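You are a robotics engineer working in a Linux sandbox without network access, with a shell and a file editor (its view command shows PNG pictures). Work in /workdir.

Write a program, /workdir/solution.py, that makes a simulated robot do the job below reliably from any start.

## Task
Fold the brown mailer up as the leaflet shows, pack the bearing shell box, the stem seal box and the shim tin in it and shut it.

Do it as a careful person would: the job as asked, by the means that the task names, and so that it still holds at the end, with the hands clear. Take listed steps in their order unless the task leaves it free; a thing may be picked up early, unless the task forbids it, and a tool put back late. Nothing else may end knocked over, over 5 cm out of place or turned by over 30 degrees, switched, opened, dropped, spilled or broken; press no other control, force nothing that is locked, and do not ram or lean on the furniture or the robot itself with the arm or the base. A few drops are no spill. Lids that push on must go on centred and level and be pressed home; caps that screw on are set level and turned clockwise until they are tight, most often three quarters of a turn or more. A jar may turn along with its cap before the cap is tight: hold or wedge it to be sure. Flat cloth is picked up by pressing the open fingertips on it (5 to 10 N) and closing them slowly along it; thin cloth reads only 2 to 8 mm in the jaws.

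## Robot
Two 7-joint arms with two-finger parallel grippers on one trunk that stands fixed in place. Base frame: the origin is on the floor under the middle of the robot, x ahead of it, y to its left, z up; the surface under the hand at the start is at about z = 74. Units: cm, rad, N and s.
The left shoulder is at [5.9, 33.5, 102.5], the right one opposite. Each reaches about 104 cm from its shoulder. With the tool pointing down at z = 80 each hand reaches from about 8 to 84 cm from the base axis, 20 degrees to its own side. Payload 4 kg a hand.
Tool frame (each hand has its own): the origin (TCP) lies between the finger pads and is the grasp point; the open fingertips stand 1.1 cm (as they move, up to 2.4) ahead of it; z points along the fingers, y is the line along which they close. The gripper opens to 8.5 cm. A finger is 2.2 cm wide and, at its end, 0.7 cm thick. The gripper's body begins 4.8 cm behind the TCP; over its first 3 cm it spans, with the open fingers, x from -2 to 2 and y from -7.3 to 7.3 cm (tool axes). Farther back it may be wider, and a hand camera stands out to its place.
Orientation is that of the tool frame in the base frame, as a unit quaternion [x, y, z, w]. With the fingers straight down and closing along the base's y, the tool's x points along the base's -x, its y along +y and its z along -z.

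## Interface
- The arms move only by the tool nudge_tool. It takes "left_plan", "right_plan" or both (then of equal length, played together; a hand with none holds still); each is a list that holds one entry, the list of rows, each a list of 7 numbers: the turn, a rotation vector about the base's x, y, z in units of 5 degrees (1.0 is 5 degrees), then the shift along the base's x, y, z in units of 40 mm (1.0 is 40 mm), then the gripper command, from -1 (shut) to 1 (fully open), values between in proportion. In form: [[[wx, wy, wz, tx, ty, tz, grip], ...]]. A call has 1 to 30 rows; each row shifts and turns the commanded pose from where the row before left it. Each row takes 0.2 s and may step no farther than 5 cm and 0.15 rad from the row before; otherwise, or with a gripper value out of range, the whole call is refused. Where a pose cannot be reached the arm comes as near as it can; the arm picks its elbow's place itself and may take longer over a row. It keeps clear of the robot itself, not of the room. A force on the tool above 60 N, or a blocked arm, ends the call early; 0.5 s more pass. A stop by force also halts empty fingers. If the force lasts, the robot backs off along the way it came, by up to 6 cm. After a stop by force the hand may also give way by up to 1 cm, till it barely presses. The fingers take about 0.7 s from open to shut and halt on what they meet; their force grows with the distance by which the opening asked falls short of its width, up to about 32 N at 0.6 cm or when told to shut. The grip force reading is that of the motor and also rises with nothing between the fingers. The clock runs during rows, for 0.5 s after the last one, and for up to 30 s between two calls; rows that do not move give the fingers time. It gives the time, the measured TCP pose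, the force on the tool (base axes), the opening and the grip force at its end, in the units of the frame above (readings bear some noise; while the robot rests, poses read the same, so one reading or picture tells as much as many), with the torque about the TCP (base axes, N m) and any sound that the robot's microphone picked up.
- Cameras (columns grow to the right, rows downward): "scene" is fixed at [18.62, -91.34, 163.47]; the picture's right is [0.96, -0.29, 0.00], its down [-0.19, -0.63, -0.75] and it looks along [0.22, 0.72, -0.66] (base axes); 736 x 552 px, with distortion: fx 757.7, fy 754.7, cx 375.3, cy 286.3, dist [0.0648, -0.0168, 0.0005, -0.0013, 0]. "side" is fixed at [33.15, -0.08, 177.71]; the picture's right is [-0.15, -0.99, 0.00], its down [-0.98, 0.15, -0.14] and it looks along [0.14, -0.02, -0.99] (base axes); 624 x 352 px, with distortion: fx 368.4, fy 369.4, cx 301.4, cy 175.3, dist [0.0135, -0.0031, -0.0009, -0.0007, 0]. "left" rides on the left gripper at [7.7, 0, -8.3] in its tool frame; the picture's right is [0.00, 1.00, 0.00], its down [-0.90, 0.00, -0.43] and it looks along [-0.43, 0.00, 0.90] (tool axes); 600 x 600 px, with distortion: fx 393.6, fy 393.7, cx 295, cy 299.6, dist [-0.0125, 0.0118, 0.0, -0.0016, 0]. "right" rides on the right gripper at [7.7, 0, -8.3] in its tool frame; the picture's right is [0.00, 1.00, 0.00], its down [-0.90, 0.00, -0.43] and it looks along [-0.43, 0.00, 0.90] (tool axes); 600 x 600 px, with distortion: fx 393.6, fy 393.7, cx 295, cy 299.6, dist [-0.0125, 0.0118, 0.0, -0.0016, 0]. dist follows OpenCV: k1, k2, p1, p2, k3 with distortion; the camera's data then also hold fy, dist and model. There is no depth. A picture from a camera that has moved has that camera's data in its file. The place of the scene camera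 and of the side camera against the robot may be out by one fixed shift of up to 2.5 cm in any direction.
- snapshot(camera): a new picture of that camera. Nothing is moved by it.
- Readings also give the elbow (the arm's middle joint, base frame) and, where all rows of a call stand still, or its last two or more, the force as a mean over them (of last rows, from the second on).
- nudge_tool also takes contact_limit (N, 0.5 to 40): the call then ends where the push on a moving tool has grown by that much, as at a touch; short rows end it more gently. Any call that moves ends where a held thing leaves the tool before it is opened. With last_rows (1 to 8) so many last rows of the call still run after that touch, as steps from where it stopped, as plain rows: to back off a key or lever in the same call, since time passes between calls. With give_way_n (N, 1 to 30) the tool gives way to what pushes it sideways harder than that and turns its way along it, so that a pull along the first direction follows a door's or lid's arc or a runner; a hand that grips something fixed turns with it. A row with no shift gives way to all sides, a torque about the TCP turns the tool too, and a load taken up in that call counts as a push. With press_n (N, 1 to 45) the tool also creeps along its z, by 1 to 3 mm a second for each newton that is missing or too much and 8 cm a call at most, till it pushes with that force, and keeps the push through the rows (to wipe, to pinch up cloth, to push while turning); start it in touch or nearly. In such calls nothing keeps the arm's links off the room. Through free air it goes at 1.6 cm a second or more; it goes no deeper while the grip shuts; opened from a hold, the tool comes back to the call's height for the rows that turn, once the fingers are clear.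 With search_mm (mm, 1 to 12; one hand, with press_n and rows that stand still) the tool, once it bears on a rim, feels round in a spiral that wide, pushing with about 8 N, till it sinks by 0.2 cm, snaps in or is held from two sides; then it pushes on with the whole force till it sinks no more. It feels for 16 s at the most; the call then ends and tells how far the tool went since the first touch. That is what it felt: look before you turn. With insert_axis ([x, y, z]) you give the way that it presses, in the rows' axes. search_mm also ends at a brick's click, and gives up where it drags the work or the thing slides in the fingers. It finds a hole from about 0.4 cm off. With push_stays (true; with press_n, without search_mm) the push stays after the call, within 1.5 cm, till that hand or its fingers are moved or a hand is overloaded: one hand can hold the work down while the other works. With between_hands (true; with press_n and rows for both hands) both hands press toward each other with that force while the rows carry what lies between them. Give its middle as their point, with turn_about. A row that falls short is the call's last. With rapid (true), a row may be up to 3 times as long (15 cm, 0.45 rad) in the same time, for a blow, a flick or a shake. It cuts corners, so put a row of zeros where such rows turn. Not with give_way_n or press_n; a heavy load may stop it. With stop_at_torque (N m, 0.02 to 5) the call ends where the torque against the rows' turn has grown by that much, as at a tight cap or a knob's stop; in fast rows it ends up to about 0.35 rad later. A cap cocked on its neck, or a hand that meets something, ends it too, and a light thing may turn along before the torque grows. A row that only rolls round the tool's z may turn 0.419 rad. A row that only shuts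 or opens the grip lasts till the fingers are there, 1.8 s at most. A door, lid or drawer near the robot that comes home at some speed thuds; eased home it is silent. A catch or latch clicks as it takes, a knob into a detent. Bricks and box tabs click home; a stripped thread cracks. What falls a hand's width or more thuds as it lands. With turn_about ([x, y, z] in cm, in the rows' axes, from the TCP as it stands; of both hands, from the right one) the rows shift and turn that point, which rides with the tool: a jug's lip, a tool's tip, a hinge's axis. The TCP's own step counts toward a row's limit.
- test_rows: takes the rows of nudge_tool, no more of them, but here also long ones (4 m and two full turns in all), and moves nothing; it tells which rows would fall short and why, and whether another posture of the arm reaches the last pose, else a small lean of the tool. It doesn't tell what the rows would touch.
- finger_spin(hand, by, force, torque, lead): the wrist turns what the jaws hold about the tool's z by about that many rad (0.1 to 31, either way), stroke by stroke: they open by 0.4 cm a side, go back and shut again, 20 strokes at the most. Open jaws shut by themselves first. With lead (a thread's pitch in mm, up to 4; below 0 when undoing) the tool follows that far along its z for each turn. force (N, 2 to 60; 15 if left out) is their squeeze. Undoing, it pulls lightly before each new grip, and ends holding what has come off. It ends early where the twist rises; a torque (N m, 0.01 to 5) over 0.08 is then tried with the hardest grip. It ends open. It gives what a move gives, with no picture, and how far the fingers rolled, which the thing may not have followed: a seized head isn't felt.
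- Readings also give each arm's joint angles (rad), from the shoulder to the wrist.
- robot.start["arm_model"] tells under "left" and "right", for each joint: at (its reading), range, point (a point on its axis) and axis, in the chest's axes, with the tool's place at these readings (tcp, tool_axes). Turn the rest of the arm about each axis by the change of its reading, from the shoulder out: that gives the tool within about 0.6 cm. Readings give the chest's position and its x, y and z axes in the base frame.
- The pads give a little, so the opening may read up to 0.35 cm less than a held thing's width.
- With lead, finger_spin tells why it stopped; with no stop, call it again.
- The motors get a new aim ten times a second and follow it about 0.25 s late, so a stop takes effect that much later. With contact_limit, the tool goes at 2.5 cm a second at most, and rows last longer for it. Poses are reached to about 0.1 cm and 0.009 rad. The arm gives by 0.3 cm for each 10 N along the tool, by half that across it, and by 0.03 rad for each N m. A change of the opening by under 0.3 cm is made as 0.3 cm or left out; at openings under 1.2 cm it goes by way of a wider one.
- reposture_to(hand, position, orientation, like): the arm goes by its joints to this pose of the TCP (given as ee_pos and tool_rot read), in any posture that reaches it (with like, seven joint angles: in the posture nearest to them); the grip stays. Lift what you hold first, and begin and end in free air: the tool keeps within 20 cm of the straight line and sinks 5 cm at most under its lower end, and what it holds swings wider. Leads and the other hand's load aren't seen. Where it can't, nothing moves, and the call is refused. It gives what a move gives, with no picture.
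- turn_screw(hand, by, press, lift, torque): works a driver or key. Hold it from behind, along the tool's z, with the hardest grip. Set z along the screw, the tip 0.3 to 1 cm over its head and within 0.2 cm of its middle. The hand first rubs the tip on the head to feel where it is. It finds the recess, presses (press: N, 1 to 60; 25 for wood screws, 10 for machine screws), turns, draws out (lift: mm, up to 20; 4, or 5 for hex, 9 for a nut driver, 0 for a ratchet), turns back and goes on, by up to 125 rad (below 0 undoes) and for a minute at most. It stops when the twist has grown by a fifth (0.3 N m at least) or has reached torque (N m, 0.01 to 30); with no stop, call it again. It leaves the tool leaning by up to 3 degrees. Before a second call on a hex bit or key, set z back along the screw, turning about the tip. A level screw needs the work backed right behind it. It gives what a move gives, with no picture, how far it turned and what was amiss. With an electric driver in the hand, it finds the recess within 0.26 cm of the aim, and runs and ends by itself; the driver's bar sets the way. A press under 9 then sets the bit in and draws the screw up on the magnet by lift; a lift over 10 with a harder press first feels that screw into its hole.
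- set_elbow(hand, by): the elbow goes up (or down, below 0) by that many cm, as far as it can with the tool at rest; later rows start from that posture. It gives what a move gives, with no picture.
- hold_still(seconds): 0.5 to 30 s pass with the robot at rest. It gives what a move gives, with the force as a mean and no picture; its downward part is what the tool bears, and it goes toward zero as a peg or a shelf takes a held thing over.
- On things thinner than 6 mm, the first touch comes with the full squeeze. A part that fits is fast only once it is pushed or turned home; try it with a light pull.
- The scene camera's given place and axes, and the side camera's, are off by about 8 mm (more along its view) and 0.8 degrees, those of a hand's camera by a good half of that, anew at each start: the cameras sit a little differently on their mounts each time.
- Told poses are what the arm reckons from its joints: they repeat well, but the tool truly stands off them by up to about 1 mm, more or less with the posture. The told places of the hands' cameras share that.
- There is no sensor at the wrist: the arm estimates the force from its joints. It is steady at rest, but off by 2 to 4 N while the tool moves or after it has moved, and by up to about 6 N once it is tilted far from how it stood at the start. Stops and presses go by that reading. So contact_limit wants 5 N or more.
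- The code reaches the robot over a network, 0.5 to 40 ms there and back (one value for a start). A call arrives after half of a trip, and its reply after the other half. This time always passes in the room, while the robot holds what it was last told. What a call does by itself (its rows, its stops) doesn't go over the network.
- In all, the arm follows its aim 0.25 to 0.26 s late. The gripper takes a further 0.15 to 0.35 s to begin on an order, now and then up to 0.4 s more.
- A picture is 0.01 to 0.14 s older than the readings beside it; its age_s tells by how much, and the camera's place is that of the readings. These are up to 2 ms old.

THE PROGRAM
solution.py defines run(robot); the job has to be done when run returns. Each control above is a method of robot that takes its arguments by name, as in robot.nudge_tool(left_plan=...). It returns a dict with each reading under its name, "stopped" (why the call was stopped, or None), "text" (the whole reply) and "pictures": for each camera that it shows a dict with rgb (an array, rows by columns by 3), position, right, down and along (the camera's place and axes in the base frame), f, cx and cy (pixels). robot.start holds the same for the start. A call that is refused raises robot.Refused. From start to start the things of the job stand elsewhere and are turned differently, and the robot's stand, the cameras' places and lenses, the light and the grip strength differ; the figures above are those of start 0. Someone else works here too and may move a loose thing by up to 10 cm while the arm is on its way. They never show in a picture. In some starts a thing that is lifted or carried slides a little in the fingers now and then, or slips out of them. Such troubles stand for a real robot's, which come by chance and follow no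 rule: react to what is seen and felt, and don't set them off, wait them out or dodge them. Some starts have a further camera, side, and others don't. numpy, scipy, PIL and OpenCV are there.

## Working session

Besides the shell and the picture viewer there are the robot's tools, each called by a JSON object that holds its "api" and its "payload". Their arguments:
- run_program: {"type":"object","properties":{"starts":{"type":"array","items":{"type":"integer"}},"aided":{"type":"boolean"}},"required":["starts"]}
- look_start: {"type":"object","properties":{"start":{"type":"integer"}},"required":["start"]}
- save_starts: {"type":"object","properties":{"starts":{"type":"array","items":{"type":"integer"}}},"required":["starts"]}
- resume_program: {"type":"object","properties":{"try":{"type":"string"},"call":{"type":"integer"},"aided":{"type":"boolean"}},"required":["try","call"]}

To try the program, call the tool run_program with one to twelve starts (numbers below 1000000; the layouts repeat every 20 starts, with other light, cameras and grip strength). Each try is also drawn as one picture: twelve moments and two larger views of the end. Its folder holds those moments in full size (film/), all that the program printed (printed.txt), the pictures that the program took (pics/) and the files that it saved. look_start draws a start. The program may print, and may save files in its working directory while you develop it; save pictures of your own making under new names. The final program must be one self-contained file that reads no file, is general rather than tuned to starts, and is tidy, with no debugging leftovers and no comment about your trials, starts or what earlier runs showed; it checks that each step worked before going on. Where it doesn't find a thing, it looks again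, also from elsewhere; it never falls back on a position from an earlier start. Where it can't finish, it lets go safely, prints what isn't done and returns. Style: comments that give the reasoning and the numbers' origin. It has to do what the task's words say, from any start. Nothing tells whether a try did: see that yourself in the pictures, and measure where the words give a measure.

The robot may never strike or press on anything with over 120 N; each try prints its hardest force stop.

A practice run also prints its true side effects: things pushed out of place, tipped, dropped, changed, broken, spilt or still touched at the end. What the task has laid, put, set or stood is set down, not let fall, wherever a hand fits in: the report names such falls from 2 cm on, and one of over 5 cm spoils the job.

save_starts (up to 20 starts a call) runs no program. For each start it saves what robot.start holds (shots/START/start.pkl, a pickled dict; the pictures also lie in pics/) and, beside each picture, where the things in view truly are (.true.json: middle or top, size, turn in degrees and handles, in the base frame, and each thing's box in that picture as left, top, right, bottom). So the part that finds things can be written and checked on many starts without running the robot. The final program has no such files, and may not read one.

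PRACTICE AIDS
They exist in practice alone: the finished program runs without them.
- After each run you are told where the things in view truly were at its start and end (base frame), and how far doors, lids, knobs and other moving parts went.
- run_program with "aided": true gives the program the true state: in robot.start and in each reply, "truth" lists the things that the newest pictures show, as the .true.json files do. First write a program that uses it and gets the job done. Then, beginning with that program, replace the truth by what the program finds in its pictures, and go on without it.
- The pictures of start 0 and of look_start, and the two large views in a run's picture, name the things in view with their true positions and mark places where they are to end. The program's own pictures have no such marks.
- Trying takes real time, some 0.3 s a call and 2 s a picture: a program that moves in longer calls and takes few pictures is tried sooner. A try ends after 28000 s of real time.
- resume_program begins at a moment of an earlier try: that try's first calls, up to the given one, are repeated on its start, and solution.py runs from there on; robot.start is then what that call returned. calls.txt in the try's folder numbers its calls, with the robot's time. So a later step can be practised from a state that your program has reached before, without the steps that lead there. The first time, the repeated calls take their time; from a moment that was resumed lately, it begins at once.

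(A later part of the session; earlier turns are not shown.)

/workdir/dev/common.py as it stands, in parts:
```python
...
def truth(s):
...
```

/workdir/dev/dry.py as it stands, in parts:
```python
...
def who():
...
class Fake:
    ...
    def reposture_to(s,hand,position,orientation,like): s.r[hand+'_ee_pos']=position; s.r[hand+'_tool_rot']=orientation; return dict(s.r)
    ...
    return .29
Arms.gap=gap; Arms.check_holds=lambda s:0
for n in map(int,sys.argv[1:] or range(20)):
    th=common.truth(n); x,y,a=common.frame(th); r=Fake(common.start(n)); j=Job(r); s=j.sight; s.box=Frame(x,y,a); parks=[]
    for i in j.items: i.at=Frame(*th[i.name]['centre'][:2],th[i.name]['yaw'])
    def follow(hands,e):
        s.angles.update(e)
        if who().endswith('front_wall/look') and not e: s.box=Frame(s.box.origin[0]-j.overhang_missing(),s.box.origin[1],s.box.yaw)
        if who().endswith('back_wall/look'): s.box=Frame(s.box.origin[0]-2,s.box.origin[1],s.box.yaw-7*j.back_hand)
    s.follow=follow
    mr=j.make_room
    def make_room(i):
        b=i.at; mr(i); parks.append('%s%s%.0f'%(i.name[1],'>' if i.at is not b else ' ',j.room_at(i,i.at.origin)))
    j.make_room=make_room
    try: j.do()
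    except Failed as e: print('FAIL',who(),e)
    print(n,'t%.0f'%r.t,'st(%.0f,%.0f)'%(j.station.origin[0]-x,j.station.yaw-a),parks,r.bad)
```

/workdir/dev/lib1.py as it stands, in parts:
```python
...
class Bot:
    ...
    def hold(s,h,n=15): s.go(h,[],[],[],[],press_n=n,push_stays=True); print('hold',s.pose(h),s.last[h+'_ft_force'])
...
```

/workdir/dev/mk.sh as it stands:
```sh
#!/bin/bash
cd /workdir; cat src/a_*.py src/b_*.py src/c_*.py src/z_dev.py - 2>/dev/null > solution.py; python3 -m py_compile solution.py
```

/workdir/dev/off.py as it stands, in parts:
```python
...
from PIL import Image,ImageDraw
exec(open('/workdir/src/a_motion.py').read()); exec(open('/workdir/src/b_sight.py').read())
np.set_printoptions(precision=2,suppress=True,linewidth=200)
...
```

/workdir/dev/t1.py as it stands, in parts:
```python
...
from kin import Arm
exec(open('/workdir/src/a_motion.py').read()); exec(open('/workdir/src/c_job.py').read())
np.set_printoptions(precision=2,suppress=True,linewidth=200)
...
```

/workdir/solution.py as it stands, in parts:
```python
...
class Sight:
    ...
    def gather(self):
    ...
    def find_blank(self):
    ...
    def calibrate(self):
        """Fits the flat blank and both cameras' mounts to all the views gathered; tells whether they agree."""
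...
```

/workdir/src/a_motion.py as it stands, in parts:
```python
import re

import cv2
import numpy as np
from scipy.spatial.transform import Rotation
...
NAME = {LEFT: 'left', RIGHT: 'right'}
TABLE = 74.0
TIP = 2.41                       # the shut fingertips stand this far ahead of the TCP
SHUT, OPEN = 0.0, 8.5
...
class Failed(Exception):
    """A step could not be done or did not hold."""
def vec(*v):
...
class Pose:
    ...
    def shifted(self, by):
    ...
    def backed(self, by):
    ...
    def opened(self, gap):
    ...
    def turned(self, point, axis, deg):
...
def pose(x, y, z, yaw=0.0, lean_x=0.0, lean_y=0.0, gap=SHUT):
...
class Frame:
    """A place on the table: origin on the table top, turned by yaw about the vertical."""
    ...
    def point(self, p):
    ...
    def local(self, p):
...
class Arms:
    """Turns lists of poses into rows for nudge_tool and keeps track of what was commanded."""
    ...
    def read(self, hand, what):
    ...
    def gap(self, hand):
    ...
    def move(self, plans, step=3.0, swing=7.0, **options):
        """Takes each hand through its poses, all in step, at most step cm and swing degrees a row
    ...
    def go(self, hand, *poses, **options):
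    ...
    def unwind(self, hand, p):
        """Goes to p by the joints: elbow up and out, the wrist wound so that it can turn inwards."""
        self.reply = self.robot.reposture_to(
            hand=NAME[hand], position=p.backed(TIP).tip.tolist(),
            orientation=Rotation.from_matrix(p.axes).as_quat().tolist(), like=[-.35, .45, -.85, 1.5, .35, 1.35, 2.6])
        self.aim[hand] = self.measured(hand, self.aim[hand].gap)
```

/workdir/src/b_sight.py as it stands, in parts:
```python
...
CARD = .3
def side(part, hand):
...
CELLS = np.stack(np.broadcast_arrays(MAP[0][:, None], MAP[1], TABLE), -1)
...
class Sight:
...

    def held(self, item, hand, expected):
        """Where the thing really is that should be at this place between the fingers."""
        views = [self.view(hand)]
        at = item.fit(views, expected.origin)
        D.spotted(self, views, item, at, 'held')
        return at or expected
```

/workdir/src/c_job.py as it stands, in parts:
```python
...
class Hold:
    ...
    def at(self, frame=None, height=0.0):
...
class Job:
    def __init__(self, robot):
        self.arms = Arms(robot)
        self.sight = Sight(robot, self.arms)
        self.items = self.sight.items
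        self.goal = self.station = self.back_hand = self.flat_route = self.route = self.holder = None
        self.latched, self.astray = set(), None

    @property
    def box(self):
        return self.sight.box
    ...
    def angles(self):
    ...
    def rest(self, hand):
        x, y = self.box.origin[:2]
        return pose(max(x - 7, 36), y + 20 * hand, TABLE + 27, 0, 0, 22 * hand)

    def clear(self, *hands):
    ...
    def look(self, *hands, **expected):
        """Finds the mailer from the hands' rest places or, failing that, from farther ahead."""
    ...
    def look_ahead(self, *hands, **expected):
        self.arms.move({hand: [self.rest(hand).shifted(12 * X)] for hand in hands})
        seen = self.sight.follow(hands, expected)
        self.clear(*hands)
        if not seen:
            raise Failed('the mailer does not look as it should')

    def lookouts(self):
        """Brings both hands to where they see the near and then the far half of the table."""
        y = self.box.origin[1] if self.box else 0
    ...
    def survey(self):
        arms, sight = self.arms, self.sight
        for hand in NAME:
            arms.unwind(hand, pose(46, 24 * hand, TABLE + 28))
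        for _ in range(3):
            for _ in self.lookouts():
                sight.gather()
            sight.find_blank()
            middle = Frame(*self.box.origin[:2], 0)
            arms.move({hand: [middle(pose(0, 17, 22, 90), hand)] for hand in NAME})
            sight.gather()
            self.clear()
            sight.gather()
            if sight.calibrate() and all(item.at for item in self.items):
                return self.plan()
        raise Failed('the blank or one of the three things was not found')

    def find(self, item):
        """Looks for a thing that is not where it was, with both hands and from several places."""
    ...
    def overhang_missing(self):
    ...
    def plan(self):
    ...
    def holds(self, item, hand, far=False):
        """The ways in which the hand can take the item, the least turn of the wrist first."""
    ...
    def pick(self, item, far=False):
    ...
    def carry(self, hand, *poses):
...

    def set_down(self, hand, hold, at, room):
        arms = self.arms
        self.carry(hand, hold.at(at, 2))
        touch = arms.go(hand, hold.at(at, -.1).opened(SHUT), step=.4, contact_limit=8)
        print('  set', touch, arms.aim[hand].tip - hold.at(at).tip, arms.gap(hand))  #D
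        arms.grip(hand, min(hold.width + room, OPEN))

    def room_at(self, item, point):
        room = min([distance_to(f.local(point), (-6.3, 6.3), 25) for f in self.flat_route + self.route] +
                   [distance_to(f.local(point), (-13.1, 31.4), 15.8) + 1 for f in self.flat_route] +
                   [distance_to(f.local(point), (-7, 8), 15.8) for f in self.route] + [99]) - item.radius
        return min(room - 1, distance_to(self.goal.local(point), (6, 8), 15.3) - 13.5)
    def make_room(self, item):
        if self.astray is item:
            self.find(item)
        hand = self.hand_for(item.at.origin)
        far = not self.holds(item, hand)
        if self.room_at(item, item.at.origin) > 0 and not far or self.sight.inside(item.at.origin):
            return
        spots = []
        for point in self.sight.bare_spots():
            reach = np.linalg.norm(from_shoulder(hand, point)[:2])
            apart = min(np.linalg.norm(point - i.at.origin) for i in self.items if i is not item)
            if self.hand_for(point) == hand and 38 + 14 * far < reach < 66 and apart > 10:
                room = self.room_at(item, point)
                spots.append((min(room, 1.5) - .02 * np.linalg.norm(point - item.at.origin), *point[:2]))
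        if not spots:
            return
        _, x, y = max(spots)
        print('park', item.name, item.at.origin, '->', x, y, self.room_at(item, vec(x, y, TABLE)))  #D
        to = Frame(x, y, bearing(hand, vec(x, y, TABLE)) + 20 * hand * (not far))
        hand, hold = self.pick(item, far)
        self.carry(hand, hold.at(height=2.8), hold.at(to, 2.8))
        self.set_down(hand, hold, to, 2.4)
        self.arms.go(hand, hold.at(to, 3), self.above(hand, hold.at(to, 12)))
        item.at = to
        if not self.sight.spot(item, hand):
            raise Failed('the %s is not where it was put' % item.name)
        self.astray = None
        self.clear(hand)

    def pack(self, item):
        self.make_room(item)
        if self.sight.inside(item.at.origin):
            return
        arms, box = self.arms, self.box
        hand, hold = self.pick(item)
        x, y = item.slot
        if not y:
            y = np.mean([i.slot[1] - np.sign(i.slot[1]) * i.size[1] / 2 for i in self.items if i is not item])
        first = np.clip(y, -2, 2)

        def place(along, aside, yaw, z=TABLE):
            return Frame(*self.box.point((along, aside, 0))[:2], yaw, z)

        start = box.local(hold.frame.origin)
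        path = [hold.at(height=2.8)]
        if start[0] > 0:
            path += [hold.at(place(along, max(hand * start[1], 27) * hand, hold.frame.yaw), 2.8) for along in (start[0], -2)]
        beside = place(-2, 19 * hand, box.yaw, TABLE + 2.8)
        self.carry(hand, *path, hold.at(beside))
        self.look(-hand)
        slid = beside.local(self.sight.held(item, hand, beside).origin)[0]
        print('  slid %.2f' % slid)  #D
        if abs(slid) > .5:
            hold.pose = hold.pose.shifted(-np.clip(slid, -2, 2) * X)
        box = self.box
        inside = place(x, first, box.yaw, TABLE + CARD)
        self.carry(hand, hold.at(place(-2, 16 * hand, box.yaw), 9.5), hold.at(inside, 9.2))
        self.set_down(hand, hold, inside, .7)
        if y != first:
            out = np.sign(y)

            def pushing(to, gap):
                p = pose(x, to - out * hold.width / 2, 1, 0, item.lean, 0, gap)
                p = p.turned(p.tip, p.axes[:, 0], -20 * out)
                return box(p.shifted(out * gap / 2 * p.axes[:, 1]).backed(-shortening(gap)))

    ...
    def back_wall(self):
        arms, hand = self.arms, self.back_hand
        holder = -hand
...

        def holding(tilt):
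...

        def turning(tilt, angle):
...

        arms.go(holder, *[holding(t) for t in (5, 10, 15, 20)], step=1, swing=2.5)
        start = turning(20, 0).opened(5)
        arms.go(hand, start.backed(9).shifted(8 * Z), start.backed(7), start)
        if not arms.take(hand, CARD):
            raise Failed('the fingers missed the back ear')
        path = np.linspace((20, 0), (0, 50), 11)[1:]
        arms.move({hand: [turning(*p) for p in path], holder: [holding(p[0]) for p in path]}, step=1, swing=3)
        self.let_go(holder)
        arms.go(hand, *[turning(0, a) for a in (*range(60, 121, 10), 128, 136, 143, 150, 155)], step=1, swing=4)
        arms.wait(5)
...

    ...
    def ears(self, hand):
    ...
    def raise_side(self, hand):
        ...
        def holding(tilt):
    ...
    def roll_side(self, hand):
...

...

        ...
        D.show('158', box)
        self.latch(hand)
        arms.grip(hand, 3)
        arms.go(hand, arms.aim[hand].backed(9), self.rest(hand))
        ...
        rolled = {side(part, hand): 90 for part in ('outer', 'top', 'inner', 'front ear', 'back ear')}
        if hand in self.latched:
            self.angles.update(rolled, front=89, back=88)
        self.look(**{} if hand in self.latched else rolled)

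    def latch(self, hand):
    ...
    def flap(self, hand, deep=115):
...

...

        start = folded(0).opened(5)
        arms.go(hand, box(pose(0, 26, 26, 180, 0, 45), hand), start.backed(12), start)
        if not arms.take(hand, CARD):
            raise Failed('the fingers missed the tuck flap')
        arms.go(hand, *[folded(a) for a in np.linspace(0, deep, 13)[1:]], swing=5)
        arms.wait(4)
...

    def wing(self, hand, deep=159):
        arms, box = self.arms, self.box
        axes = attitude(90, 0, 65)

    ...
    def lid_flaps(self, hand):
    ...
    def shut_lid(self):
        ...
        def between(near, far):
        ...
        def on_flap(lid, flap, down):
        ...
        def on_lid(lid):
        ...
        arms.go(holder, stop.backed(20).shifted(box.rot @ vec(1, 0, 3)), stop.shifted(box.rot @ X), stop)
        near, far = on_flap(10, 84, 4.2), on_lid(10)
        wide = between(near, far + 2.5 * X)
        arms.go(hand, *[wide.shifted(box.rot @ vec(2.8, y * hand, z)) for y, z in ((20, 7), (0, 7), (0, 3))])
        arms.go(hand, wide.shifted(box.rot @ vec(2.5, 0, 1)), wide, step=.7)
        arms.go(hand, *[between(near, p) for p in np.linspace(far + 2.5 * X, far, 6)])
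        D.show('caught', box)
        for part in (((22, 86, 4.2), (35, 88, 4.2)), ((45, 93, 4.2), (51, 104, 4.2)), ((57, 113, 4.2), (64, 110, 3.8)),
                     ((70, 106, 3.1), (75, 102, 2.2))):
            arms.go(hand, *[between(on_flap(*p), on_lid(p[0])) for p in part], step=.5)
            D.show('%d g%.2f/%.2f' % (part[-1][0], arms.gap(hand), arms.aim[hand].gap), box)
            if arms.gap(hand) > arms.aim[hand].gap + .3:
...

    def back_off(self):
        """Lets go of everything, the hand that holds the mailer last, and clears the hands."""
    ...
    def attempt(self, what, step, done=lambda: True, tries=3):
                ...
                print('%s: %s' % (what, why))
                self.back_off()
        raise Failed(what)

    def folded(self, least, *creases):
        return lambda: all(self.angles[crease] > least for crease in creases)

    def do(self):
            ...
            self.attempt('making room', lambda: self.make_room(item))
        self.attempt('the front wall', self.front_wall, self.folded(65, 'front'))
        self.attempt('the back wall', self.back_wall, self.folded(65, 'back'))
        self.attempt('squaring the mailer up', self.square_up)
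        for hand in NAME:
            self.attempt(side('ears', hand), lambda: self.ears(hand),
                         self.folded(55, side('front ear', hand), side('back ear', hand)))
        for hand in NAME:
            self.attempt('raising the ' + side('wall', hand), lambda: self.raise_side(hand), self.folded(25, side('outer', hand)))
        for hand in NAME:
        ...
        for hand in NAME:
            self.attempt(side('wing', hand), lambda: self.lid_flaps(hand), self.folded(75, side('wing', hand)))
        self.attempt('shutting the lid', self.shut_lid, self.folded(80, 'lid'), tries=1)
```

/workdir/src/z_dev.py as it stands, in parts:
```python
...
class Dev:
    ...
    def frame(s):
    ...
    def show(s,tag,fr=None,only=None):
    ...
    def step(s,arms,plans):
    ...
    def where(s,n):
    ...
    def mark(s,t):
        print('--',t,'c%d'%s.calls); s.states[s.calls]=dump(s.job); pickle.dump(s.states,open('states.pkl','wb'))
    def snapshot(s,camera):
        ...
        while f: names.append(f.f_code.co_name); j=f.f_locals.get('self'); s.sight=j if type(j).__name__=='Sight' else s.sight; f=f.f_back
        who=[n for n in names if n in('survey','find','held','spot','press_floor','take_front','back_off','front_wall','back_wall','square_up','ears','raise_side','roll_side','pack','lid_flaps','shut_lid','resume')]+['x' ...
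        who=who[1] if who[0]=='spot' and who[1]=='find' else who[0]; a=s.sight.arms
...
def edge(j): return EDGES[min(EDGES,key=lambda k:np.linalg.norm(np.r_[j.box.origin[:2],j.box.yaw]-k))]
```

View /workdir/dev/a.png

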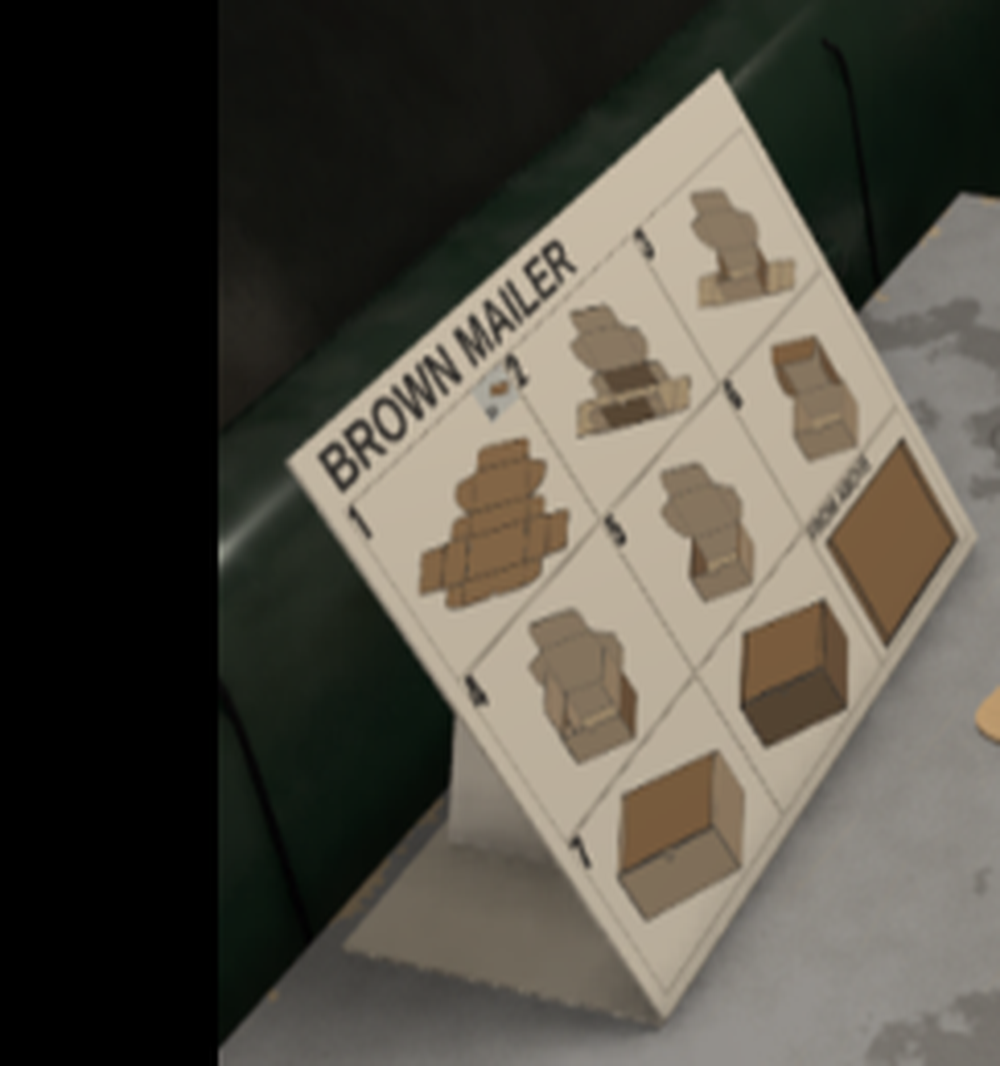

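```bash
cd /workdir; cp src/c_job.py dev/c_job_v7.py; python3 - <<'E'
def sub(p,pairs):
    s=open(p).read()
    for a,b in pairs:
        assert s.count(a)==1,(s.count(a),a)
        s=s.replace(a,b)
    open(p,'w').write(s)
s=open('src/b_sight.py').read()
i=s.index('    def held(self')
s=s[:i]+'''    def in_hand(self, item, hand):
        """The thing's paint as it shows between the fingers; NaN where it is too dark to tell."""
        view = self.view(hand)
        return np.where(view.hidden, np.nan, view.paints[item.paint])[200:, 150:450]

    def has_slid(self, item, hand, before):
        """The camera rides with the fingers, so what they hold fast keeps its place in the picture."""
        now = self.in_hand(item, hand)
        print('  alike %.2f' % (np.nansum(np.minimum(before, now)) / np.nansum(np.maximum(before, now))))  #D
        return np.nansum(np.minimum(before, now)) < .65 * np.nansum(np.maximum(before, now))
'''
open('src/b_sight.py','w').write(s)
sub('src/a_motion.py',[('''        self.reply = self.robot.reposture_to(
            hand=NAME[hand], position=p.backed(TIP).tip.tolist(),
            orientation=Rotation.from_matrix(p.axes).as_quat().tolist(), like=[-.35, .45, -.85, 1.5, .35, 1.35, 2.6])
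''','''        try:
            self.reply = self.robot.reposture_to(
                hand=NAME[hand], position=p.backed(TIP).tip.tolist(),
                orientation=Rotation.from_matrix(p.axes).as_quat().tolist(), like=[-.35, .45, -.85, 1.5, .35, 1.35, 2.6])
        except self.robot.Refused:
            print('the %s arm keeps the posture that it has' % NAME[hand])
''')])
sub('src/c_job.py',[
('''    def set_down(self, hand, hold, at, room):
        arms = self.arms
        self.carry(hand, hold.at(at, 2))
        touch = arms.go(hand, hold.at(at, -.1).opened(SHUT), step=.4, contact_limit=8)
        print('  set', touch, arms.aim[hand].tip - hold.at(at).tip, arms.gap(hand))  #D
''','''    def set_down(self, hand, hold, at, room):
        arms = self.arms
        for _ in range(2):
            touch = arms.go(hand, hold.at(at, -.1).opened(SHUT), step=.5, contact_limit=8)
            print('  set', touch, arms.aim[hand].tip - hold.at(at).tip, arms.gap(hand))  #D
            if arms.aim[hand].tip[2] < hold.at(at).tip[2] + 1:
                break
            self.carry(hand, arms.aim[hand].shifted(Z))
        else:
            raise Failed('something is in the way')
'''),
('''        if self.room_at(item, item.at.origin) > 0 and not far or self.sight.inside(item.at.origin):
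''','''        if (self.latched or self.room_at(item, item.at.origin) > 0) and not far or self.sight.inside(item.at.origin):
'''),
('''        hand, hold = self.pick(item)
        x, y = item.slot
''','''        hand, hold = self.pick(item)
        taken = self.sight.in_hand(item, hand)
        x, y = item.slot
'''),
('''        slid = beside.local(self.sight.held(item, hand, beside).origin)[0]
        print('  slid %.2f' % slid)  #D
        if abs(slid) > .5:
            hold.pose = hold.pose.shifted(-np.clip(slid, -2, 2) * X)
        box = self.box
        inside = place(x, first, box.yaw, TABLE + CARD)
        self.carry(hand, hold.at(place(-2, 16 * hand, box.yaw), 9.5), hold.at(inside, 9.2))
        self.set_down(hand, hold, inside, .7)
''','''        if self.sight.has_slid(item, hand, taken):
            raise Failed('it has slid in the fingers')
        box = self.box
        inside = place(x, first, box.yaw, TABLE + CARD)
        over = hold.at(place(-2, 16 * hand, box.yaw), 9.5), hold.at(inside, 9.2)
        try:
            self.carry(hand, *over)
            self.set_down(hand, hold, inside, .7)
        except Failed:
            if hand in arms.holding:
                self.carry(hand, arms.aim[hand].shifted((over[0].tip - arms.aim[hand].tip) * Z), over[0], hold.at(beside))
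            raise
'''),
('''        arms.go(holder, *[holding(t) for t in (5, 10, 15, 20)], step=1, swing=2.5)
        start = turning(20, 0).opened(5)
''','''        angles = np.linspace(np.clip(self.angles['back'], 0, 65), 66, 14)
        path = np.c_[np.interp(angles, (0, 50), (20, 0)), angles]
        arms.go(holder, *[holding(t) for t in np.linspace(0, path[0, 0], 5)], step=1, swing=2.5)
        start = turning(*path[0]).opened(5)
'''),
('''        path = np.linspace((20, 0), (0, 50), 11)[1:]
''',''),
('''(*range(60, 121, 10), 128,''','''(*range(70, 121, 10), 128,'''),
('''        start = folded(0).opened(5)
''','''        start = folded(self.angles['flap']).opened(5)
'''),
('''np.linspace(0, deep, 13)[1:]''','''np.linspace(self.angles['flap'], deep, 13)[1:]'''),
('''    def wing(self, hand, deep=159):
        arms, box = self.arms, self.box
''','''    def wing(self, hand):
        arms, box = self.arms, self.box
        deep = 160 if self.angles[side('wing', hand)] < 60 else 165
'''),
('''        near, far = on_flap(10, 84, 4.2), on_lid(10)
        wide = between(near, far + 2.5 * X)
        arms.go(hand, *[wide.shifted(box.rot @ vec(2.8, y * hand, z)) for y, z in ((20, 7), (0, 7), (0, 3))])
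        arms.go(hand, wide.shifted(box.rot @ vec(2.5, 0, 1)), wide, step=.7)
        arms.go(hand, *[between(near, p) for p in np.linspace(far + 2.5 * X, far, 6)])
        D.show('caught', box)
        for part in (((22, 86, 4.2), (35, 88, 4.2)), ((45, 93, 4.2), (51, 104, 4.2)), ((57, 113, 4.2), (64, 110, 3.8)),
                     ((70, 106, 3.1), (75, 102, 2.2))):
            arms.go(hand, *[between(on_flap(*p), on_lid(p[0])) for p in part], step=.5)
''','''        first = np.clip(self.angles['lid'] + 10, 10, 55)

        def catching(p, x=0.0, y=0.0, z=0.0):
            return p.shifted(box.rot @ vec(x, y * hand, z)).turned(box.point(hinge), box.rot @ Y, 10 - first)

        near, far = on_flap(10, 84, 4.2), on_lid(10)
        wide = between(near, far + 2.5 * X)
        arms.go(hand, catching(wide, 2.8, 20, 7), catching(wide, 2.8, 0, 7), catching(wide, 2.8, 0, 3))
        arms.go(hand, catching(wide, 2.5, 0, 1), catching(wide), step=.7)
        arms.go(hand, *[catching(between(near, p)) for p in np.linspace(far + 2.5 * X, far, 6)])
        D.show('caught', box)
        for part in (((22, 86, 4.2), (35, 88, 4.2)), ((45, 93, 4.2), (51, 104, 4.2)), ((57, 113, 4.2), (64, 110, 3.8)),
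                     ((70, 106, 3.1), (75, 102, 2.2))):
            arms.go(hand, *[between(on_flap(max(lid, first), *flap), on_lid(max(lid, first))) for lid, *flap in part], step=.5)
'''),
('''    def back_off(self):''','''    def back_off(self, creases=()):'''),
('''        self.holder = None
        self.look()

    def attempt(self, what, step, done=lambda: True, tries=3):
''','''        self.holder = None
        self.look(**{crease: self.angles[crease] for crease in creases})

    def attempt(self, what, step, done=lambda: True, creases=(), tries=3):
'''),
('''                self.back_off()
        raise Failed(what)

    def folded(self, least, *creases):
        return lambda: all(self.angles[crease] > least for crease in creases)
''','''                self.back_off(creases)
        raise Failed(what)

    def fold(self, what, step, least, *creases):
        self.attempt(what, step, lambda: all(self.angles[crease] > least for crease in creases), creases)
'''),
("self.attempt('the front wall', self.front_wall, self.folded(65, 'front'))","self.fold('the front wall', self.front_wall, 65, 'front')"),
("self.attempt('the back wall', self.back_wall, self.folded(65, 'back'))","self.fold('the back wall', self.back_wall, 65, 'back')"),
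("""            self.attempt(side('ears', hand), lambda: self.ears(hand),
                         self.folded(55, side('front ear', hand), side('back ear', hand)))""",
"""            self.fold(side('ears', hand), lambda: self.ears(hand), 55, side('front ear', hand), side('back ear', hand))"""),
("self.attempt('raising the ' + side('wall', hand), lambda: self.raise_side(hand), self.folded(25, side('outer', hand)))","self.fold('raising the ' + side('wall', hand), lambda: self.raise_side(hand), 25, side('outer', hand))"),
("self.attempt(side('wing', hand), lambda: self.lid_flaps(hand), self.folded(75, side('wing', hand)))","self.fold(side('wing', hand), lambda: self.lid_flaps(hand), 85, side('wing', hand))"),
("self.attempt('shutting the lid', self.shut_lid, self.folded(80, 'lid'), tries=1)","self.fold('shutting the lid', self.shut_lid, 80, 'lid')"),
])
sub('src/z_dev.py',[("'find','held','spot'","'find','in_hand','spot'")])
E
grep -n "def lid_flaps" -A 8 src/c_job.py
```

```text
581:    def lid_flaps(self, hand):
582-        self.take_front(-hand, 3, 5, 89, self.goal)
583-        if self.angles['flap'] < 50:
584-            self.flap(hand)
585-        self.wing(hand)
586-        self.let_go(-hand)
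587-        self.look(flap=65, **{side('wing', hand): 90})
588-
589-    def shut_lid(self):
```

```bash
cd /workdir; python3 - <<'E'
def sub(p,pairs):
    s=open(p).read()
    for a,b in pairs:
        assert s.count(a)==1,(s.count(a),a)
        s=s.replace(a,b)
    open(p,'w').write(s)
sub('src/c_job.py',[
("np.linspace(np.clip(self.angles['back'], 0, 65), 66, 14)","np.linspace(np.clip(self.angles['back'], 0, 65), 50, 11)"),
("(*range(70, 121, 10), 128,","(*range(60, 121, 10), 128,"),
("""            self.flap(hand)
""","""            self.flap(hand)
            self.angles['flap'] = 65
"""),
("""        if not seen:
            self.find(item)
""","""        if not seen:
            self.find(item)
        if not self.sight.inside(item.at.origin):
            raise Failed('it is not in the mailer')
"""),
("""        self.latch(hand)
        arms.grip""","""        self.latch(hand)
        arms.grip"""),
("""        if hand in self.latched:
            self.angles.update(rolled, front=89, back=88)
        self.look(**{} if hand in self.latched else rolled)
""","""        if hand not in self.latched:
            raise Failed('its tabs did not click home')
        self.angles.update(rolled, front=89, back=88)
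        self.look()
"""),
("""        for _ in range(3):
            for _ in self.lookouts():
                sight.gather()
            sight.find_blank()
            middle = Frame(*self.box.origin[:2], 0)
            arms.move({hand: [middle(pose(0, 17, 22, 90), hand)] for hand in NAME})
            sight.gather()
            self.clear()
            sight.gather()
            if sight.calibrate() and all(item.at for item in self.items):
                return self.plan()
        raise Failed('the blank or one of the three things was not found')
""","""        for _ in self.lookouts():
            sight.gather()
        sight.find_blank()
        middle = Frame(*self.box.origin[:2], 0)
        arms.move({hand: [middle(pose(0, 17, 22, 90), hand)] for hand in NAME})
        sight.gather()
        self.clear()
        sight.gather()
        if not sight.calibrate() or not all(item.at for item in self.items):
            raise Failed('not all of them were seen')
        self.plan()
"""),
("""        self.holder = None
        self.look(**{crease: self.angles[crease] for crease in creases})
""","""        self.holder = None
        self.clear()
"""),
("    def back_off(self, creases=()):","    def back_off(self):"),
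])
s=open('src/c_job.py').read()
i=s.index('    def attempt(self')
s=s[:i]+'''    def steps(self):
        """The job in the leaflet's order: each step's name, what does it, and the least angles at which
        the pictures must afterwards show the creases that it works on."""
        yield 'finding the blank and the three things', self.survey, {}
        for item in self.items:
            yield 'getting the %s out of the way' % item.name, partial(self.make_room, item), {}
        yield 'raising the front wall', self.front_wall, {'front': 65}
        yield 'raising the back wall', self.back_wall, {'back': 65}
        yield 'squaring the mailer up', self.square_up, {}
        for hand in NAME:
            yield ('folding in the ' + side('ears', hand), partial(self.ears, hand),
                   {side('front ear', hand): 55, side('back ear', hand): 55})
        for hand in NAME:
            yield 'raising the ' + side('wall', hand), partial(self.raise_side, hand), {side('outer', hand): 25}
        for hand in NAME:
            yield ('rolling in the ' + side('wall', hand), partial(self.roll_side, hand),
                   {side(part, hand): 80 for part in ('outer', 'top', 'inner')})
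        for item in self.items:
            yield 'packing the ' + item.name, partial(self.pack, item), {}
        for hand in NAME:
            yield 'folding the flap and the ' + side('wing', hand), partial(self.lid_flaps, hand), {'flap': 50, side('wing', hand): 85}
        yield 'shutting the lid', self.shut_lid, {'lid': 80}

    def attempt(self, what, step, least):
        """Does a step, and again from what the pictures show if it broke off or did not hold.
        Tells whether it is done."""
        D.mark(what)
        broke_off = False
        for _ in range(5):
            try:
                if broke_off:
                    self.back_off()
                    if self.goal:
                        self.look(**{crease: self.angles[crease] for crease in least})
                broke_off = False
                step()
                if all(self.angles[crease] > angle for crease, angle in least.items()):
                    return True
                print('%s: it did not hold' % what)
            except Failed as why:
                print('%s: %s' % (what, why))
                broke_off = True
        return False

    def do(self, first=0):
        steps = list(self.steps())[first:]
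        while steps and self.attempt(*steps[0]):
            del steps[0]
        if steps:
            print('Not done: ' + '; '.join(what for what, _, _ in steps))
            with suppress(Failed):
                self.back_off()


def run(robot):
    Job(robot).do()
'''
s=s.replace("""        far = not self.holds(item, hand)
""","""        far = not self.holds(item, hand)
""")
s=s.replace("""        self.angles.update(rolled, front=89, back=88)
""","""        self.angles.update(rolled, front=89, back=88)
        self.flat_route = self.route = []
""")
open('src/c_job.py','w').write(s)
sub('src/a_motion.py',[("import re\n","import re\nfrom contextlib import suppress\nfrom functools import partial\n")])
sub('src/z_dev.py',[("print('--',t,'c%d'%s.calls)","print('--',t,'c%d'%s.calls,'#%d'%([x[0] for x in s.job.steps()]+[t]).index(t))")])
E
cat > dev/sum.sh <<'E'
#!/bin/bash
# compact digest of a run's logs
cd /workdir/runs; for d in $1_*; do echo "#### $d $(grep -h '^END' $d/log.txt | cut -c1-150)"
grep -h -v '^END' $d/log.txt | awk '
/^== /{ if(match($0,/q[01]\.[0-9]+/)){q=substr($0,RSTART+1,4)+0; if(q<mq||!mq)mq=q}
   if(match($0,/err\[[^]]*\]/)){e=substr($0,RSTART+4,RLENGTH-5); split(e,a," "); for(i=1;i<=3;i++){v=a[i]<0?-a[i]:a[i]; if(v>m[i])m[i]=v}; if(a[1]>.45||a[1]<-.45||a[2]>.55||a[2]<-.55||a[3]>1.5||a[3]<-1.5)print substr($0,1,150)}
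   if(match($0,/[lr]w=[0-9\/]+$/))w=w" "substr($0,RSTART,RLENGTH); next}
/^   [0-9][0-9][0-9]_/{ if(match($0,/err\[[^]]*\]/)){e=substr($0,RSTART+4,RLENGTH-5); split(e,a," "); if(a[1]^2+a[2]^2>.2||a[3]^2>9)print}else if(/None/)print; next}
/alike/{al=al" "$2; next} /^palm/{p=p" "$3; next} /^park/{pk++; next} /in box/{sub(/  in box [a-z ]*/,""); ib=ib" "substr($0,1,index($0,"]")); next}
/^(--|held|deep|hold|158|0\.[0-9]|1\.[0-9]|caught|[0-9]+ g|plan|shut [0-9]|   edge|  picked|  set|  note: heard: click)/{next}
{print substr($0,1,170)}
END{print "  minq",mq,"maxerr",m[1],m[2],m[3],"| alike",al,"| palm",p,"| parks",pk,"|",w,"|",ib}'; done
E
chmod +x dev/sum.sh; dev/sum.sh 078
dev/mk.sh <<'E'
def test(j):
    j.do(); D.show('END')
E
python3 - <<'E'
# offline smoke: names resolve
import ast,sys
src=open('/workdir/solution.py').read()
try:
    import pyflakes.api,pyflakes.reporter; pyflakes.api.check(src,'s')
except ImportError: print('no pyflakes')
E
```

```text
#### 078_start100 END t=675 [44.3  1.9  0.1] 0 t0 B=91 F=89 lfe=90 li=94 lo=90 lt=85 lw=89 rbe=90 rfe=90 ri=91 ro=90 rt=89 rw=89 | L [ 0  2 -1] R [0 1 0]
  slid -0.44
   048_held_l blue None 
  slid 0.00
   055_held_r red [ 47.  -18.2  90.7] err[  4.9  -1.1 -88.3] z2.9 t0
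  slid 4.75
  note: stopped in row 3 (right hand): the force on the tool passed its limit at 81 N (the readings are from after the stop); the commanded pose is now the measured one
packing the bearing shell box: a move was stopped: stopped in row 3 (right hand): the force on the tool passed its limit at 81 N (the readings are from after the stop); t
   058_find_l red [44.1  2.2  3.7] err[1.3 0.2 3.7] z0.2 t0
  minq 0.85 maxerr 0.1 0.2 0.4 | alike  | palm  1.2 0.2 | parks 1 |  lw=87/87 rw=90/89 |  [ 2.64 -5.45] [1.56 5.51]
no pyflakes
```

```bash
cd /workdir; python3 - <<'E'
s=open('src/c_job.py').read()
s=s.replace("""        x, y = self.box.origin[:2]
        return pose(max(x - 7""","""        x, y = self.box.origin[:2] if self.box else (0, 0)
        return pose(max(x - 7""")
open('src/c_job.py','w').write(s)
s=open('dev/dry.py').read()
i=s.index('Arms.gap=gap')
s=s[:i]+'''Arms.gap=gap; Arms.check_holds=lambda s:0
Arms.read0=Arms.read; Arms.read=lambda s,h,w: vec(0,0,30) if w=='ft_force' else s.read0(h,w)
for n in map(int,sys.argv[1:] or range(20)):
    th=common.truth(n); x,y,a=common.frame(th); r=Fake(common.start(n)); j=Job(r); s=j.sight; s.box=Frame(x,y,a); parks=[]
    for i in j.items: i.at=Frame(*th[i.name]['centre'][:2],th[i.name]['yaw'])
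    s.edge=edge(j)
    loc=np.array([s.box.local(c) for c in CELLS])
    s.bare=((CELLS[...,0]>s.edge)&(CELLS[...,0]<s.edge+70)&(abs(CELLS[...,1])<55)&~((abs(loc[...,0])<6.3)&(abs(loc[...,1])<25))&~((abs(loc[...,0]-9)<22)&(abs(loc[...,1])<15.8))).astype('u1')
    def follow(hands,e):
        s.angles.update(e)
        if who().endswith('front_wall/look') and not e: s.box=Frame(s.box.origin[0]-j.overhang_missing(),s.box.origin[1],s.box.yaw)
        if who().endswith('back_wall/look'): s.box=Frame(s.box.origin[0]-2,s.box.origin[1],s.box.yaw-7*j.back_hand)
        return True
    s.follow=follow; s.gather=s.find_blank=s.in_hand=s.has_slid=lambda *a:None; s.calibrate=s.spot=lambda *a:True
    mr=j.make_room
    def make_room(i):
        b=i.at; mr(i)
        if not j.latched: parks.append('%s%s%.0f'%(i.name[1],'>' if i.at is not b else ' ',j.room_at(i,i.at.origin)))
    j.make_room=make_room
    for what,step,least in j.steps():
        try: step()
        except Failed as e: print('FAIL',what,e)
    print(n,'t%.0f'%r.t,'st(%.0f,%.0f)'%(j.station.origin[0]-x,j.station.yaw-a),parks,r.bad)
'''
open('dev/dry.py','w').write(s)
E
time python3 dev/dry.py
```

```text
0 t614 st(0,11) ['h>3', 't 9', 'e 7'] {}
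1 t623 st(0,7) ['h 2', 't>4', 'e>2'] {}
2 t607 st(-3,-1) ['h 8', 't 12', 'e 0'] {}
3 t622 st(2,16) ['h 4', 't 12', 'e>2'] {}
4 t637 st(-1,1) ['h>4', 't>2', 'e 2'] {}
5 t608 st(-4,1) ['h 22', 't 10', 'e 8'] {}
6 t603 st(-5,-0) ['h 3', 't 0', 'e 2'] {}
7 t635 st(2,0) ['h>2', 't 0', 'e>2'] {}
8 t610 st(-8,0) ['h 3', 't 3', 'e 1'] {}
9 t613 st(2,-1) ['h>2', 't 4', 'e 0'] {}
10 t664 st(-1,-11) ['h>7', 't>2', 'e>2'] {}
11 t620 st(2,-11) ['h 2', 't 1', 'e>2'] {}
12 t622 st(-4,-1) ['h>4', 't 1', 'e 0'] {}
13 t606 st(-5,1) ['h 8', 't 1', 'e 5'] {}
14 t610 st(-0,1) ['h 8', 't 10', 'e>2'] {}
15 t626 st(2,1) ['h 7', 't 2', 'e>2'] {}
16 t634 st(2,-14) ['h 16', 't>2', 'e 1'] {}
17 t624 st(2,3) ['h>4', 't>2', 'e 4'] {}
18 t646 st(-5,-21) ['h>2', 't 3', 'e>2'] {}
19 t608 st(0,-2) ['h 1', 't>2', 'e 10'] {}
real	0m12.270s
user	0m12.036s
sys	0m0.195s
```

```bash
cd /workdir; dev/mk.sh <<'E'
def test(j):
    j.do(); D.show('END')
E
```

```text
(no output)
```

{"api": "run_program", "payload": {"starts": [121,122,124,125,128,131,134,137,139,136], "aided": true}}

```text
start 121: the program ran to its end; ended at 754 s after 379 calls; force stops 0; side effects: none; picture: runs/079_start121/film.png
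truly, at the start (base frame, cm): brown mailer middle [55.2, -7.3, 74.1], turned -87.0 degrees; bearing shell box middle [67.4, -33.8, 74.8], turned -107.0 degrees; brown mailer inside top [55.6, -7.3, 74.3], turned -87.0 degrees; stem seal box middle [85.7, 18.1, 74.8], turned -107.0 degrees; shim tin middle [55.0, -38.8, 74.8], turned -100.0 degrees; brown mailer right inner wall middle [56.3, -28.6, 74.1], turned to 0.0 degrees (shut 90.0, open 0.0); brown mailer right wall top middle [56.1, -24.9, 74.1], turned to 0.0 degrees (shut 90.0, open 0.0); brown mailer right outer wall middle [55.9, -21.1, 74.1], turned to 0.0 degrees (shut 90.0, open 0.0); brown mailer right front ear middle [46.4, -20.5, 74.1], turned to -0.0 degrees (shut 90.0, open 0.0); brown mailer left front ear middle [45.1, 4.9, 74.1], turned to -0.0 degrees (shut 90.0, open 0.0); brown mailer left outer wall middle [54.5, 6.5, 74.1], turned to 0.0 degrees (shut 90.0, open 0.0); brown mailer left wall top middle [54.3, 10.3, 74.1], turned to 0.0 degrees (shut 90.0, open 0.0); brown mailer left inner wall middle [54.1, 14.0, 74.1], turned to 0.0 degrees (shut 90.0, open 0.0); brown mailer right back ear middle [65.3, -19.6, 74.1], turned to 0.0 degrees (shut 90.0, open 0.0); brown mailer front wall middle [45.6, -7.8, 74.1], turned to 0.0 degrees (shut 90.0, open 0.0); brown mailer left back ear middle [64.0, 5.9, 74.1], turned to 0.0 degrees (shut 90.0, open 0.0)
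truly, at the end (base frame, cm): brown mailer middle [54.2, -7.4, 74.1], turned -91.0 degrees; bearing shell box middle [53.8, -7.4, 75.1], turned -1.0 degrees; brown mailer inside top [54.6, -7.4, 74.3], turned -91.0 degrees; stem seal box middle [56.5, -2.0, 75.1], turned 178.0 degrees; shim tin middle [56.8, -13.1, 75.1], turned -80.0 degrees; brown mailer right wall top middle [54.0, -17.5, 81.1], turned to 90.2 degrees (shut 90.0, open 0.0); brown mailer left wall top middle [54.4, 2.6, 81.1], turned to 86.7 degrees (shut 90.0, open 0.0); brown mailer right front ear middle [50.5, -17.4, 77.5], turned to 89.5 degrees (shut 90.0, open 0.0); brown mailer left front ear middle [50.9, 2.6, 77.5], turned to 89.5 degrees (shut 90.0, open 0.0); brown mailer right lid wing middle [54.0, -16.6, 78.4], turned to 91.2 degrees (shut 90.0, open 0.0); brown mailer left lid wing middle [54.4, 1.7, 78.4], turned to 91.6 degrees (shut 90.0, open 0.0); brown mailer right outer wall middle [54.0, -17.8, 77.6], turned to 89.6 degrees (shut 90.0, open 0.0); brown mailer left outer wall middle [54.4, 2.9, 77.6], turned to 89.6 degrees (shut 90.0, open 0.0); brown mailer right inner wall middle [54.0, -17.1, 77.6], turned to 89.2 degrees (shut 90.0, open 0.0); brown mailer left inner wall middle [54.4, 2.2, 77.7], turned to 92.7 degrees (shut 90.0, open 0.0); brown mailer right back ear middle [57.3, -17.5, 77.4], turned to 89.6 degrees (shut 90.0, open 0.0)
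truly, parts that move: brown mailer right inner wall turns from 90 (shut) to 0 (open) degrees: 0 at the start, 0 to 102.3 on the way, 89.2 at the end; brown mailer right wall top turns from 90 (shut) to 0 (open) degrees: 0 at the start, 0 to 99.7 on the way, 90.2 at the end; brown mailer right outer wall turns from 90 (shut) to 0 (open) degrees: 0 at the start, 0 to 90.5 on the way, 89.6 at the end; brown mailer right front ear turns from 90 (shut) to 0 (open) degrees: -0 at the start, -12.2 to 159.7 on the way, 89.5 at the end; brown mailer left front ear turns from 90 (shut) to 0 (open) degrees: -0 at the start, -12.2 to 146.3 on the way, 89.5 at the end; brown mailer left outer wall turns from 90 (shut) to 0 (open) degrees: 0 at the start, 0 to 90.4 on the way, 89.6 at the end; brown mailer left wall top turns from 90 (shut) to 0 (open) degrees: 0 at the start, 0 to 88 on the way, 86.7 at the end; brown mailer left inner wall turns from 90 (shut) to 0 (open) degrees: 0 at the start, 0 to 110.9 on the way, 92.7 at the end
END t=754 [54.2 -7.4  0.1] -1 t0 B=91 F=89 lfe=90 li=93 lo=90 lt=87 lw=92 rbe=90 rfe=90 ri=89 ro=90 rt=90 rw=91 | L [-1 -3 -1] R [1 0 0]

start 122: the program ran to its end; ended at 697 s after 346 calls; force stops 0; side effects: none; picture: runs/079_start122/film.png
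truly, at the start (base frame, cm): brown mailer middle [49.2, -10.5, 74.1], turned -81.0 degrees; bearing shell box middle [50.4, -41.5, 74.8], turned 157.0 degrees; brown mailer inside top [49.6, -10.4, 74.3], turned -81.0 degrees; stem seal box middle [68.1, 28.2, 74.8], turned -54.0 degrees; shim tin middle [65.2, -44.8, 74.8], turned -134.0 degrees; brown mailer right inner wall middle [52.3, -31.5, 74.1], turned to 0.0 degrees (shut 90.0, open 0.0); brown mailer right wall top middle [51.8, -27.9, 74.1], turned to 0.0 degrees (shut 90.0, open 0.0); brown mailer right outer wall middle [51.2, -24.1, 74.1], turned to 0.0 degrees (shut 90.0, open 0.0); brown mailer right front ear middle [41.7, -24.5, 74.1], turned to -0.0 degrees (shut 90.0, open 0.0); brown mailer right back ear middle [60.4, -21.7, 74.1], turned to 0.0 degrees (shut 90.0, open 0.0); brown mailer left inner wall middle [46.0, 10.6, 74.1], turned to 0.0 degrees (shut 90.0, open 0.0); brown mailer left wall top middle [46.5, 6.9, 74.1], turned to 0.0 degrees (shut 90.0, open 0.0); brown mailer left outer wall middle [47.1, 3.2, 74.1], turned to 0.0 degrees (shut 90.0, open 0.0); brown mailer left front ear middle [37.9, 0.7, 74.1], turned to -0.0 degrees (shut 90.0, open 0.0); brown mailer right lid wing middle [69.8, -19.3, 74.1], turned to 0.0 degrees (shut 90.0, open 0.0); brown mailer left back ear middle [56.6, 3.6, 74.1], turned to 0.0 degrees (shut 90.0, open 0.0)
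truly, at the end (base frame, cm): brown mailer middle [44.3, -7.7, 74.1], turned -90.0 degrees; bearing shell box middle [43.9, -7.8, 75.1], turned -180.0 degrees; brown mailer inside top [44.7, -7.7, 74.3], turned -90.0 degrees; stem seal box middle [46.7, -2.2, 75.1], turned 179.0 degrees; brown mailer right wall top middle [44.3, -17.7, 81.1], turned to 89.8 degrees (shut 90.0, open 0.0); brown mailer left wall top middle [44.3, 2.3, 81.1], turned to 84.9 degrees (shut 90.0, open 0.0); brown mailer right front ear middle [40.9, -17.7, 77.5], turned to 89.5 degrees (shut 90.0, open 0.0); brown mailer left front ear middle [40.9, 2.3, 77.5], turned to 89.5 degrees (shut 90.0, open 0.0); brown mailer right lid wing middle [44.4, -16.9, 78.4], turned to 90.7 degrees (shut 90.0, open 0.0); brown mailer left lid wing middle [44.3, 1.4, 78.4], turned to 91.2 degrees (shut 90.0, open 0.0); brown mailer right outer wall middle [44.3, -18.1, 77.6], turned to 89.6 degrees (shut 90.0, open 0.0); brown mailer left outer wall middle [44.3, 2.6, 77.6], turned to 89.6 degrees (shut 90.0, open 0.0); brown mailer right inner wall middle [44.3, -17.4, 77.7], turned to 89.7 degrees (shut 90.0, open 0.0); brown mailer left inner wall middle [44.3, 1.9, 77.7], turned to 94.5 degrees (shut 90.0, open 0.0); brown mailer right back ear middle [47.7, -17.7, 77.4], turned to 89.6 degrees (shut 90.0, open 0.0); brown mailer left back ear middle [47.6, 2.3, 77.4], turned to 89.6 degrees (shut 90.0, open 0.0)
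truly, parts that move: brown mailer right inner wall turns from 90 (shut) to 0 (open) degrees: 0 at the start, 0 to 109.6 on the way, 89.7 at the end; brown mailer right wall top turns from 90 (shut) to 0 (open) degrees: 0 at the start, 0 to 99.9 on the way, 89.8 at the end; brown mailer right outer wall turns from 90 (shut) to 0 (open) degrees: 0 at the start, 0 to 90.4 on the way, 89.6 at the end; brown mailer right front ear turns from 90 (shut) to 0 (open) degrees: -0 at the start, -10 to 156.7 on the way, 89.5 at the end; brown mailer right back ear turns from 90 (shut) to 0 (open) degrees: 0 at the start, -13.7 to 141.6 on the way, 89.6 at the end; brown mailer left inner wall turns from 90 (shut) to 0 (open) degrees: 0 at the start, 0 to 109.8 on the way, 94.5 at the end; brown mailer left wall top turns from 90 (shut) to 0 (open) degrees: 0 at the start, 0 to 90 on the way, 84.9 at the end; brown mailer left outer wall turns from 90 (shut) to 0 (open) degrees: 0 at the start, 0 to 90.4 on the way, 89.6 at the end
END t=697 [44.3 -7.7  0.1] 0 t0 B=91 F=89 lfe=90 li=94 lo=90 lt=85 lw=91 rbe=90 rfe=90 ri=90 ro=90 rt=90 rw=91 | L [ 1 -2  2] R [0 2 0]

start 124: the program ran to its end; ended at 719 s after 364 calls; force stops 0; side effects: none; picture: runs/079_start124/film.png
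truly, at the start (base frame, cm): brown mailer middle [52.8, -15.2, 74.1], turned -69.0 degrees; bearing shell box middle [54.2, -48.3, 74.8], turned 100.0 degrees; brown mailer inside top [53.2, -15.1, 74.3], turned -69.0 degrees; stem seal box middle [67.7, 14.2, 74.8], turned 71.0 degrees; shim tin middle [47.3, -36.9, 74.8], turned 134.0 degrees; brown mailer right inner wall middle [60.5, -35.1, 74.1], turned to 0.0 degrees (shut 90.0, open 0.0); brown mailer left inner wall middle [45.1, 4.6, 74.1], turned to 0.0 degrees (shut 90.0, open 0.0); brown mailer left front ear middle [39.3, -6.8, 74.1], turned to -0.0 degrees (shut 90.0, open 0.0); brown mailer left wall top middle [46.4, 1.1, 74.1], turned to 0.0 degrees (shut 90.0, open 0.0); brown mailer right wall top middle [59.1, -31.6, 74.1], turned to 0.0 degrees (shut 90.0, open 0.0); brown mailer right front ear middle [48.6, -30.6, 74.1], turned to -0.0 degrees (shut 90.0, open 0.0); brown mailer left outer wall middle [47.8, -2.4, 74.1], turned to 0.0 degrees (shut 90.0, open 0.0); brown mailer right outer wall middle [57.8, -28.1, 74.1], turned to 0.0 degrees (shut 90.0, open 0.0); brown mailer left back ear middle [57.0, 0.1, 74.1], turned to 0.0 degrees (shut 90.0, open 0.0); brown mailer front wall middle [43.9, -18.7, 74.1], turned to 0.0 degrees (shut 90.0, open 0.0); brown mailer right back ear middle [66.2, -23.7, 74.1], turned to 0.0 degrees (shut 90.0, open 0.0)
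truly, at the end (base frame, cm): brown mailer middle [49.0, -8.0, 74.1], turned -90.0 degrees; bearing shell box middle [48.8, -7.7, 75.1], turned -180.0 degrees; brown mailer inside top [49.4, -8.0, 74.3], turned -90.0 degrees; stem seal box middle [51.4, -2.3, 75.1], turned -1.0 degrees; shim tin middle [51.4, -13.7, 75.1], turned 157.0 degrees; brown mailer right wall top middle [49.0, -18.1, 81.0], turned to 92.1 degrees (shut 90.0, open 0.0); brown mailer left wall top middle [49.1, 2.0, 81.1], turned to 87.0 degrees (shut 90.0, open 0.0); brown mailer right front ear middle [45.6, -18.0, 77.5], turned to 89.5 degrees (shut 90.0, open 0.0); brown mailer left front ear middle [45.6, 2.0, 77.5], turned to 89.5 degrees (shut 90.0, open 0.0); brown mailer right lid wing middle [49.0, -17.2, 78.4], turned to 91.0 degrees (shut 90.0, open 0.0); brown mailer right outer wall middle [49.0, -18.4, 77.6], turned to 89.6 degrees (shut 90.0, open 0.0); brown mailer left lid wing middle [49.1, 1.0, 78.4], turned to 93.2 degrees (shut 90.0, open 0.0); brown mailer left outer wall middle [49.1, 2.3, 77.6], turned to 89.6 degrees (shut 90.0, open 0.0); brown mailer right inner wall middle [49.0, -17.7, 77.6], turned to 87.3 degrees (shut 90.0, open 0.0); brown mailer left inner wall middle [49.1, 1.6, 77.7], turned to 92.4 degrees (shut 90.0, open 0.0); brown mailer right back ear middle [52.3, -18.1, 77.4], turned to 89.6 degrees (shut 90.0, open 0.0)
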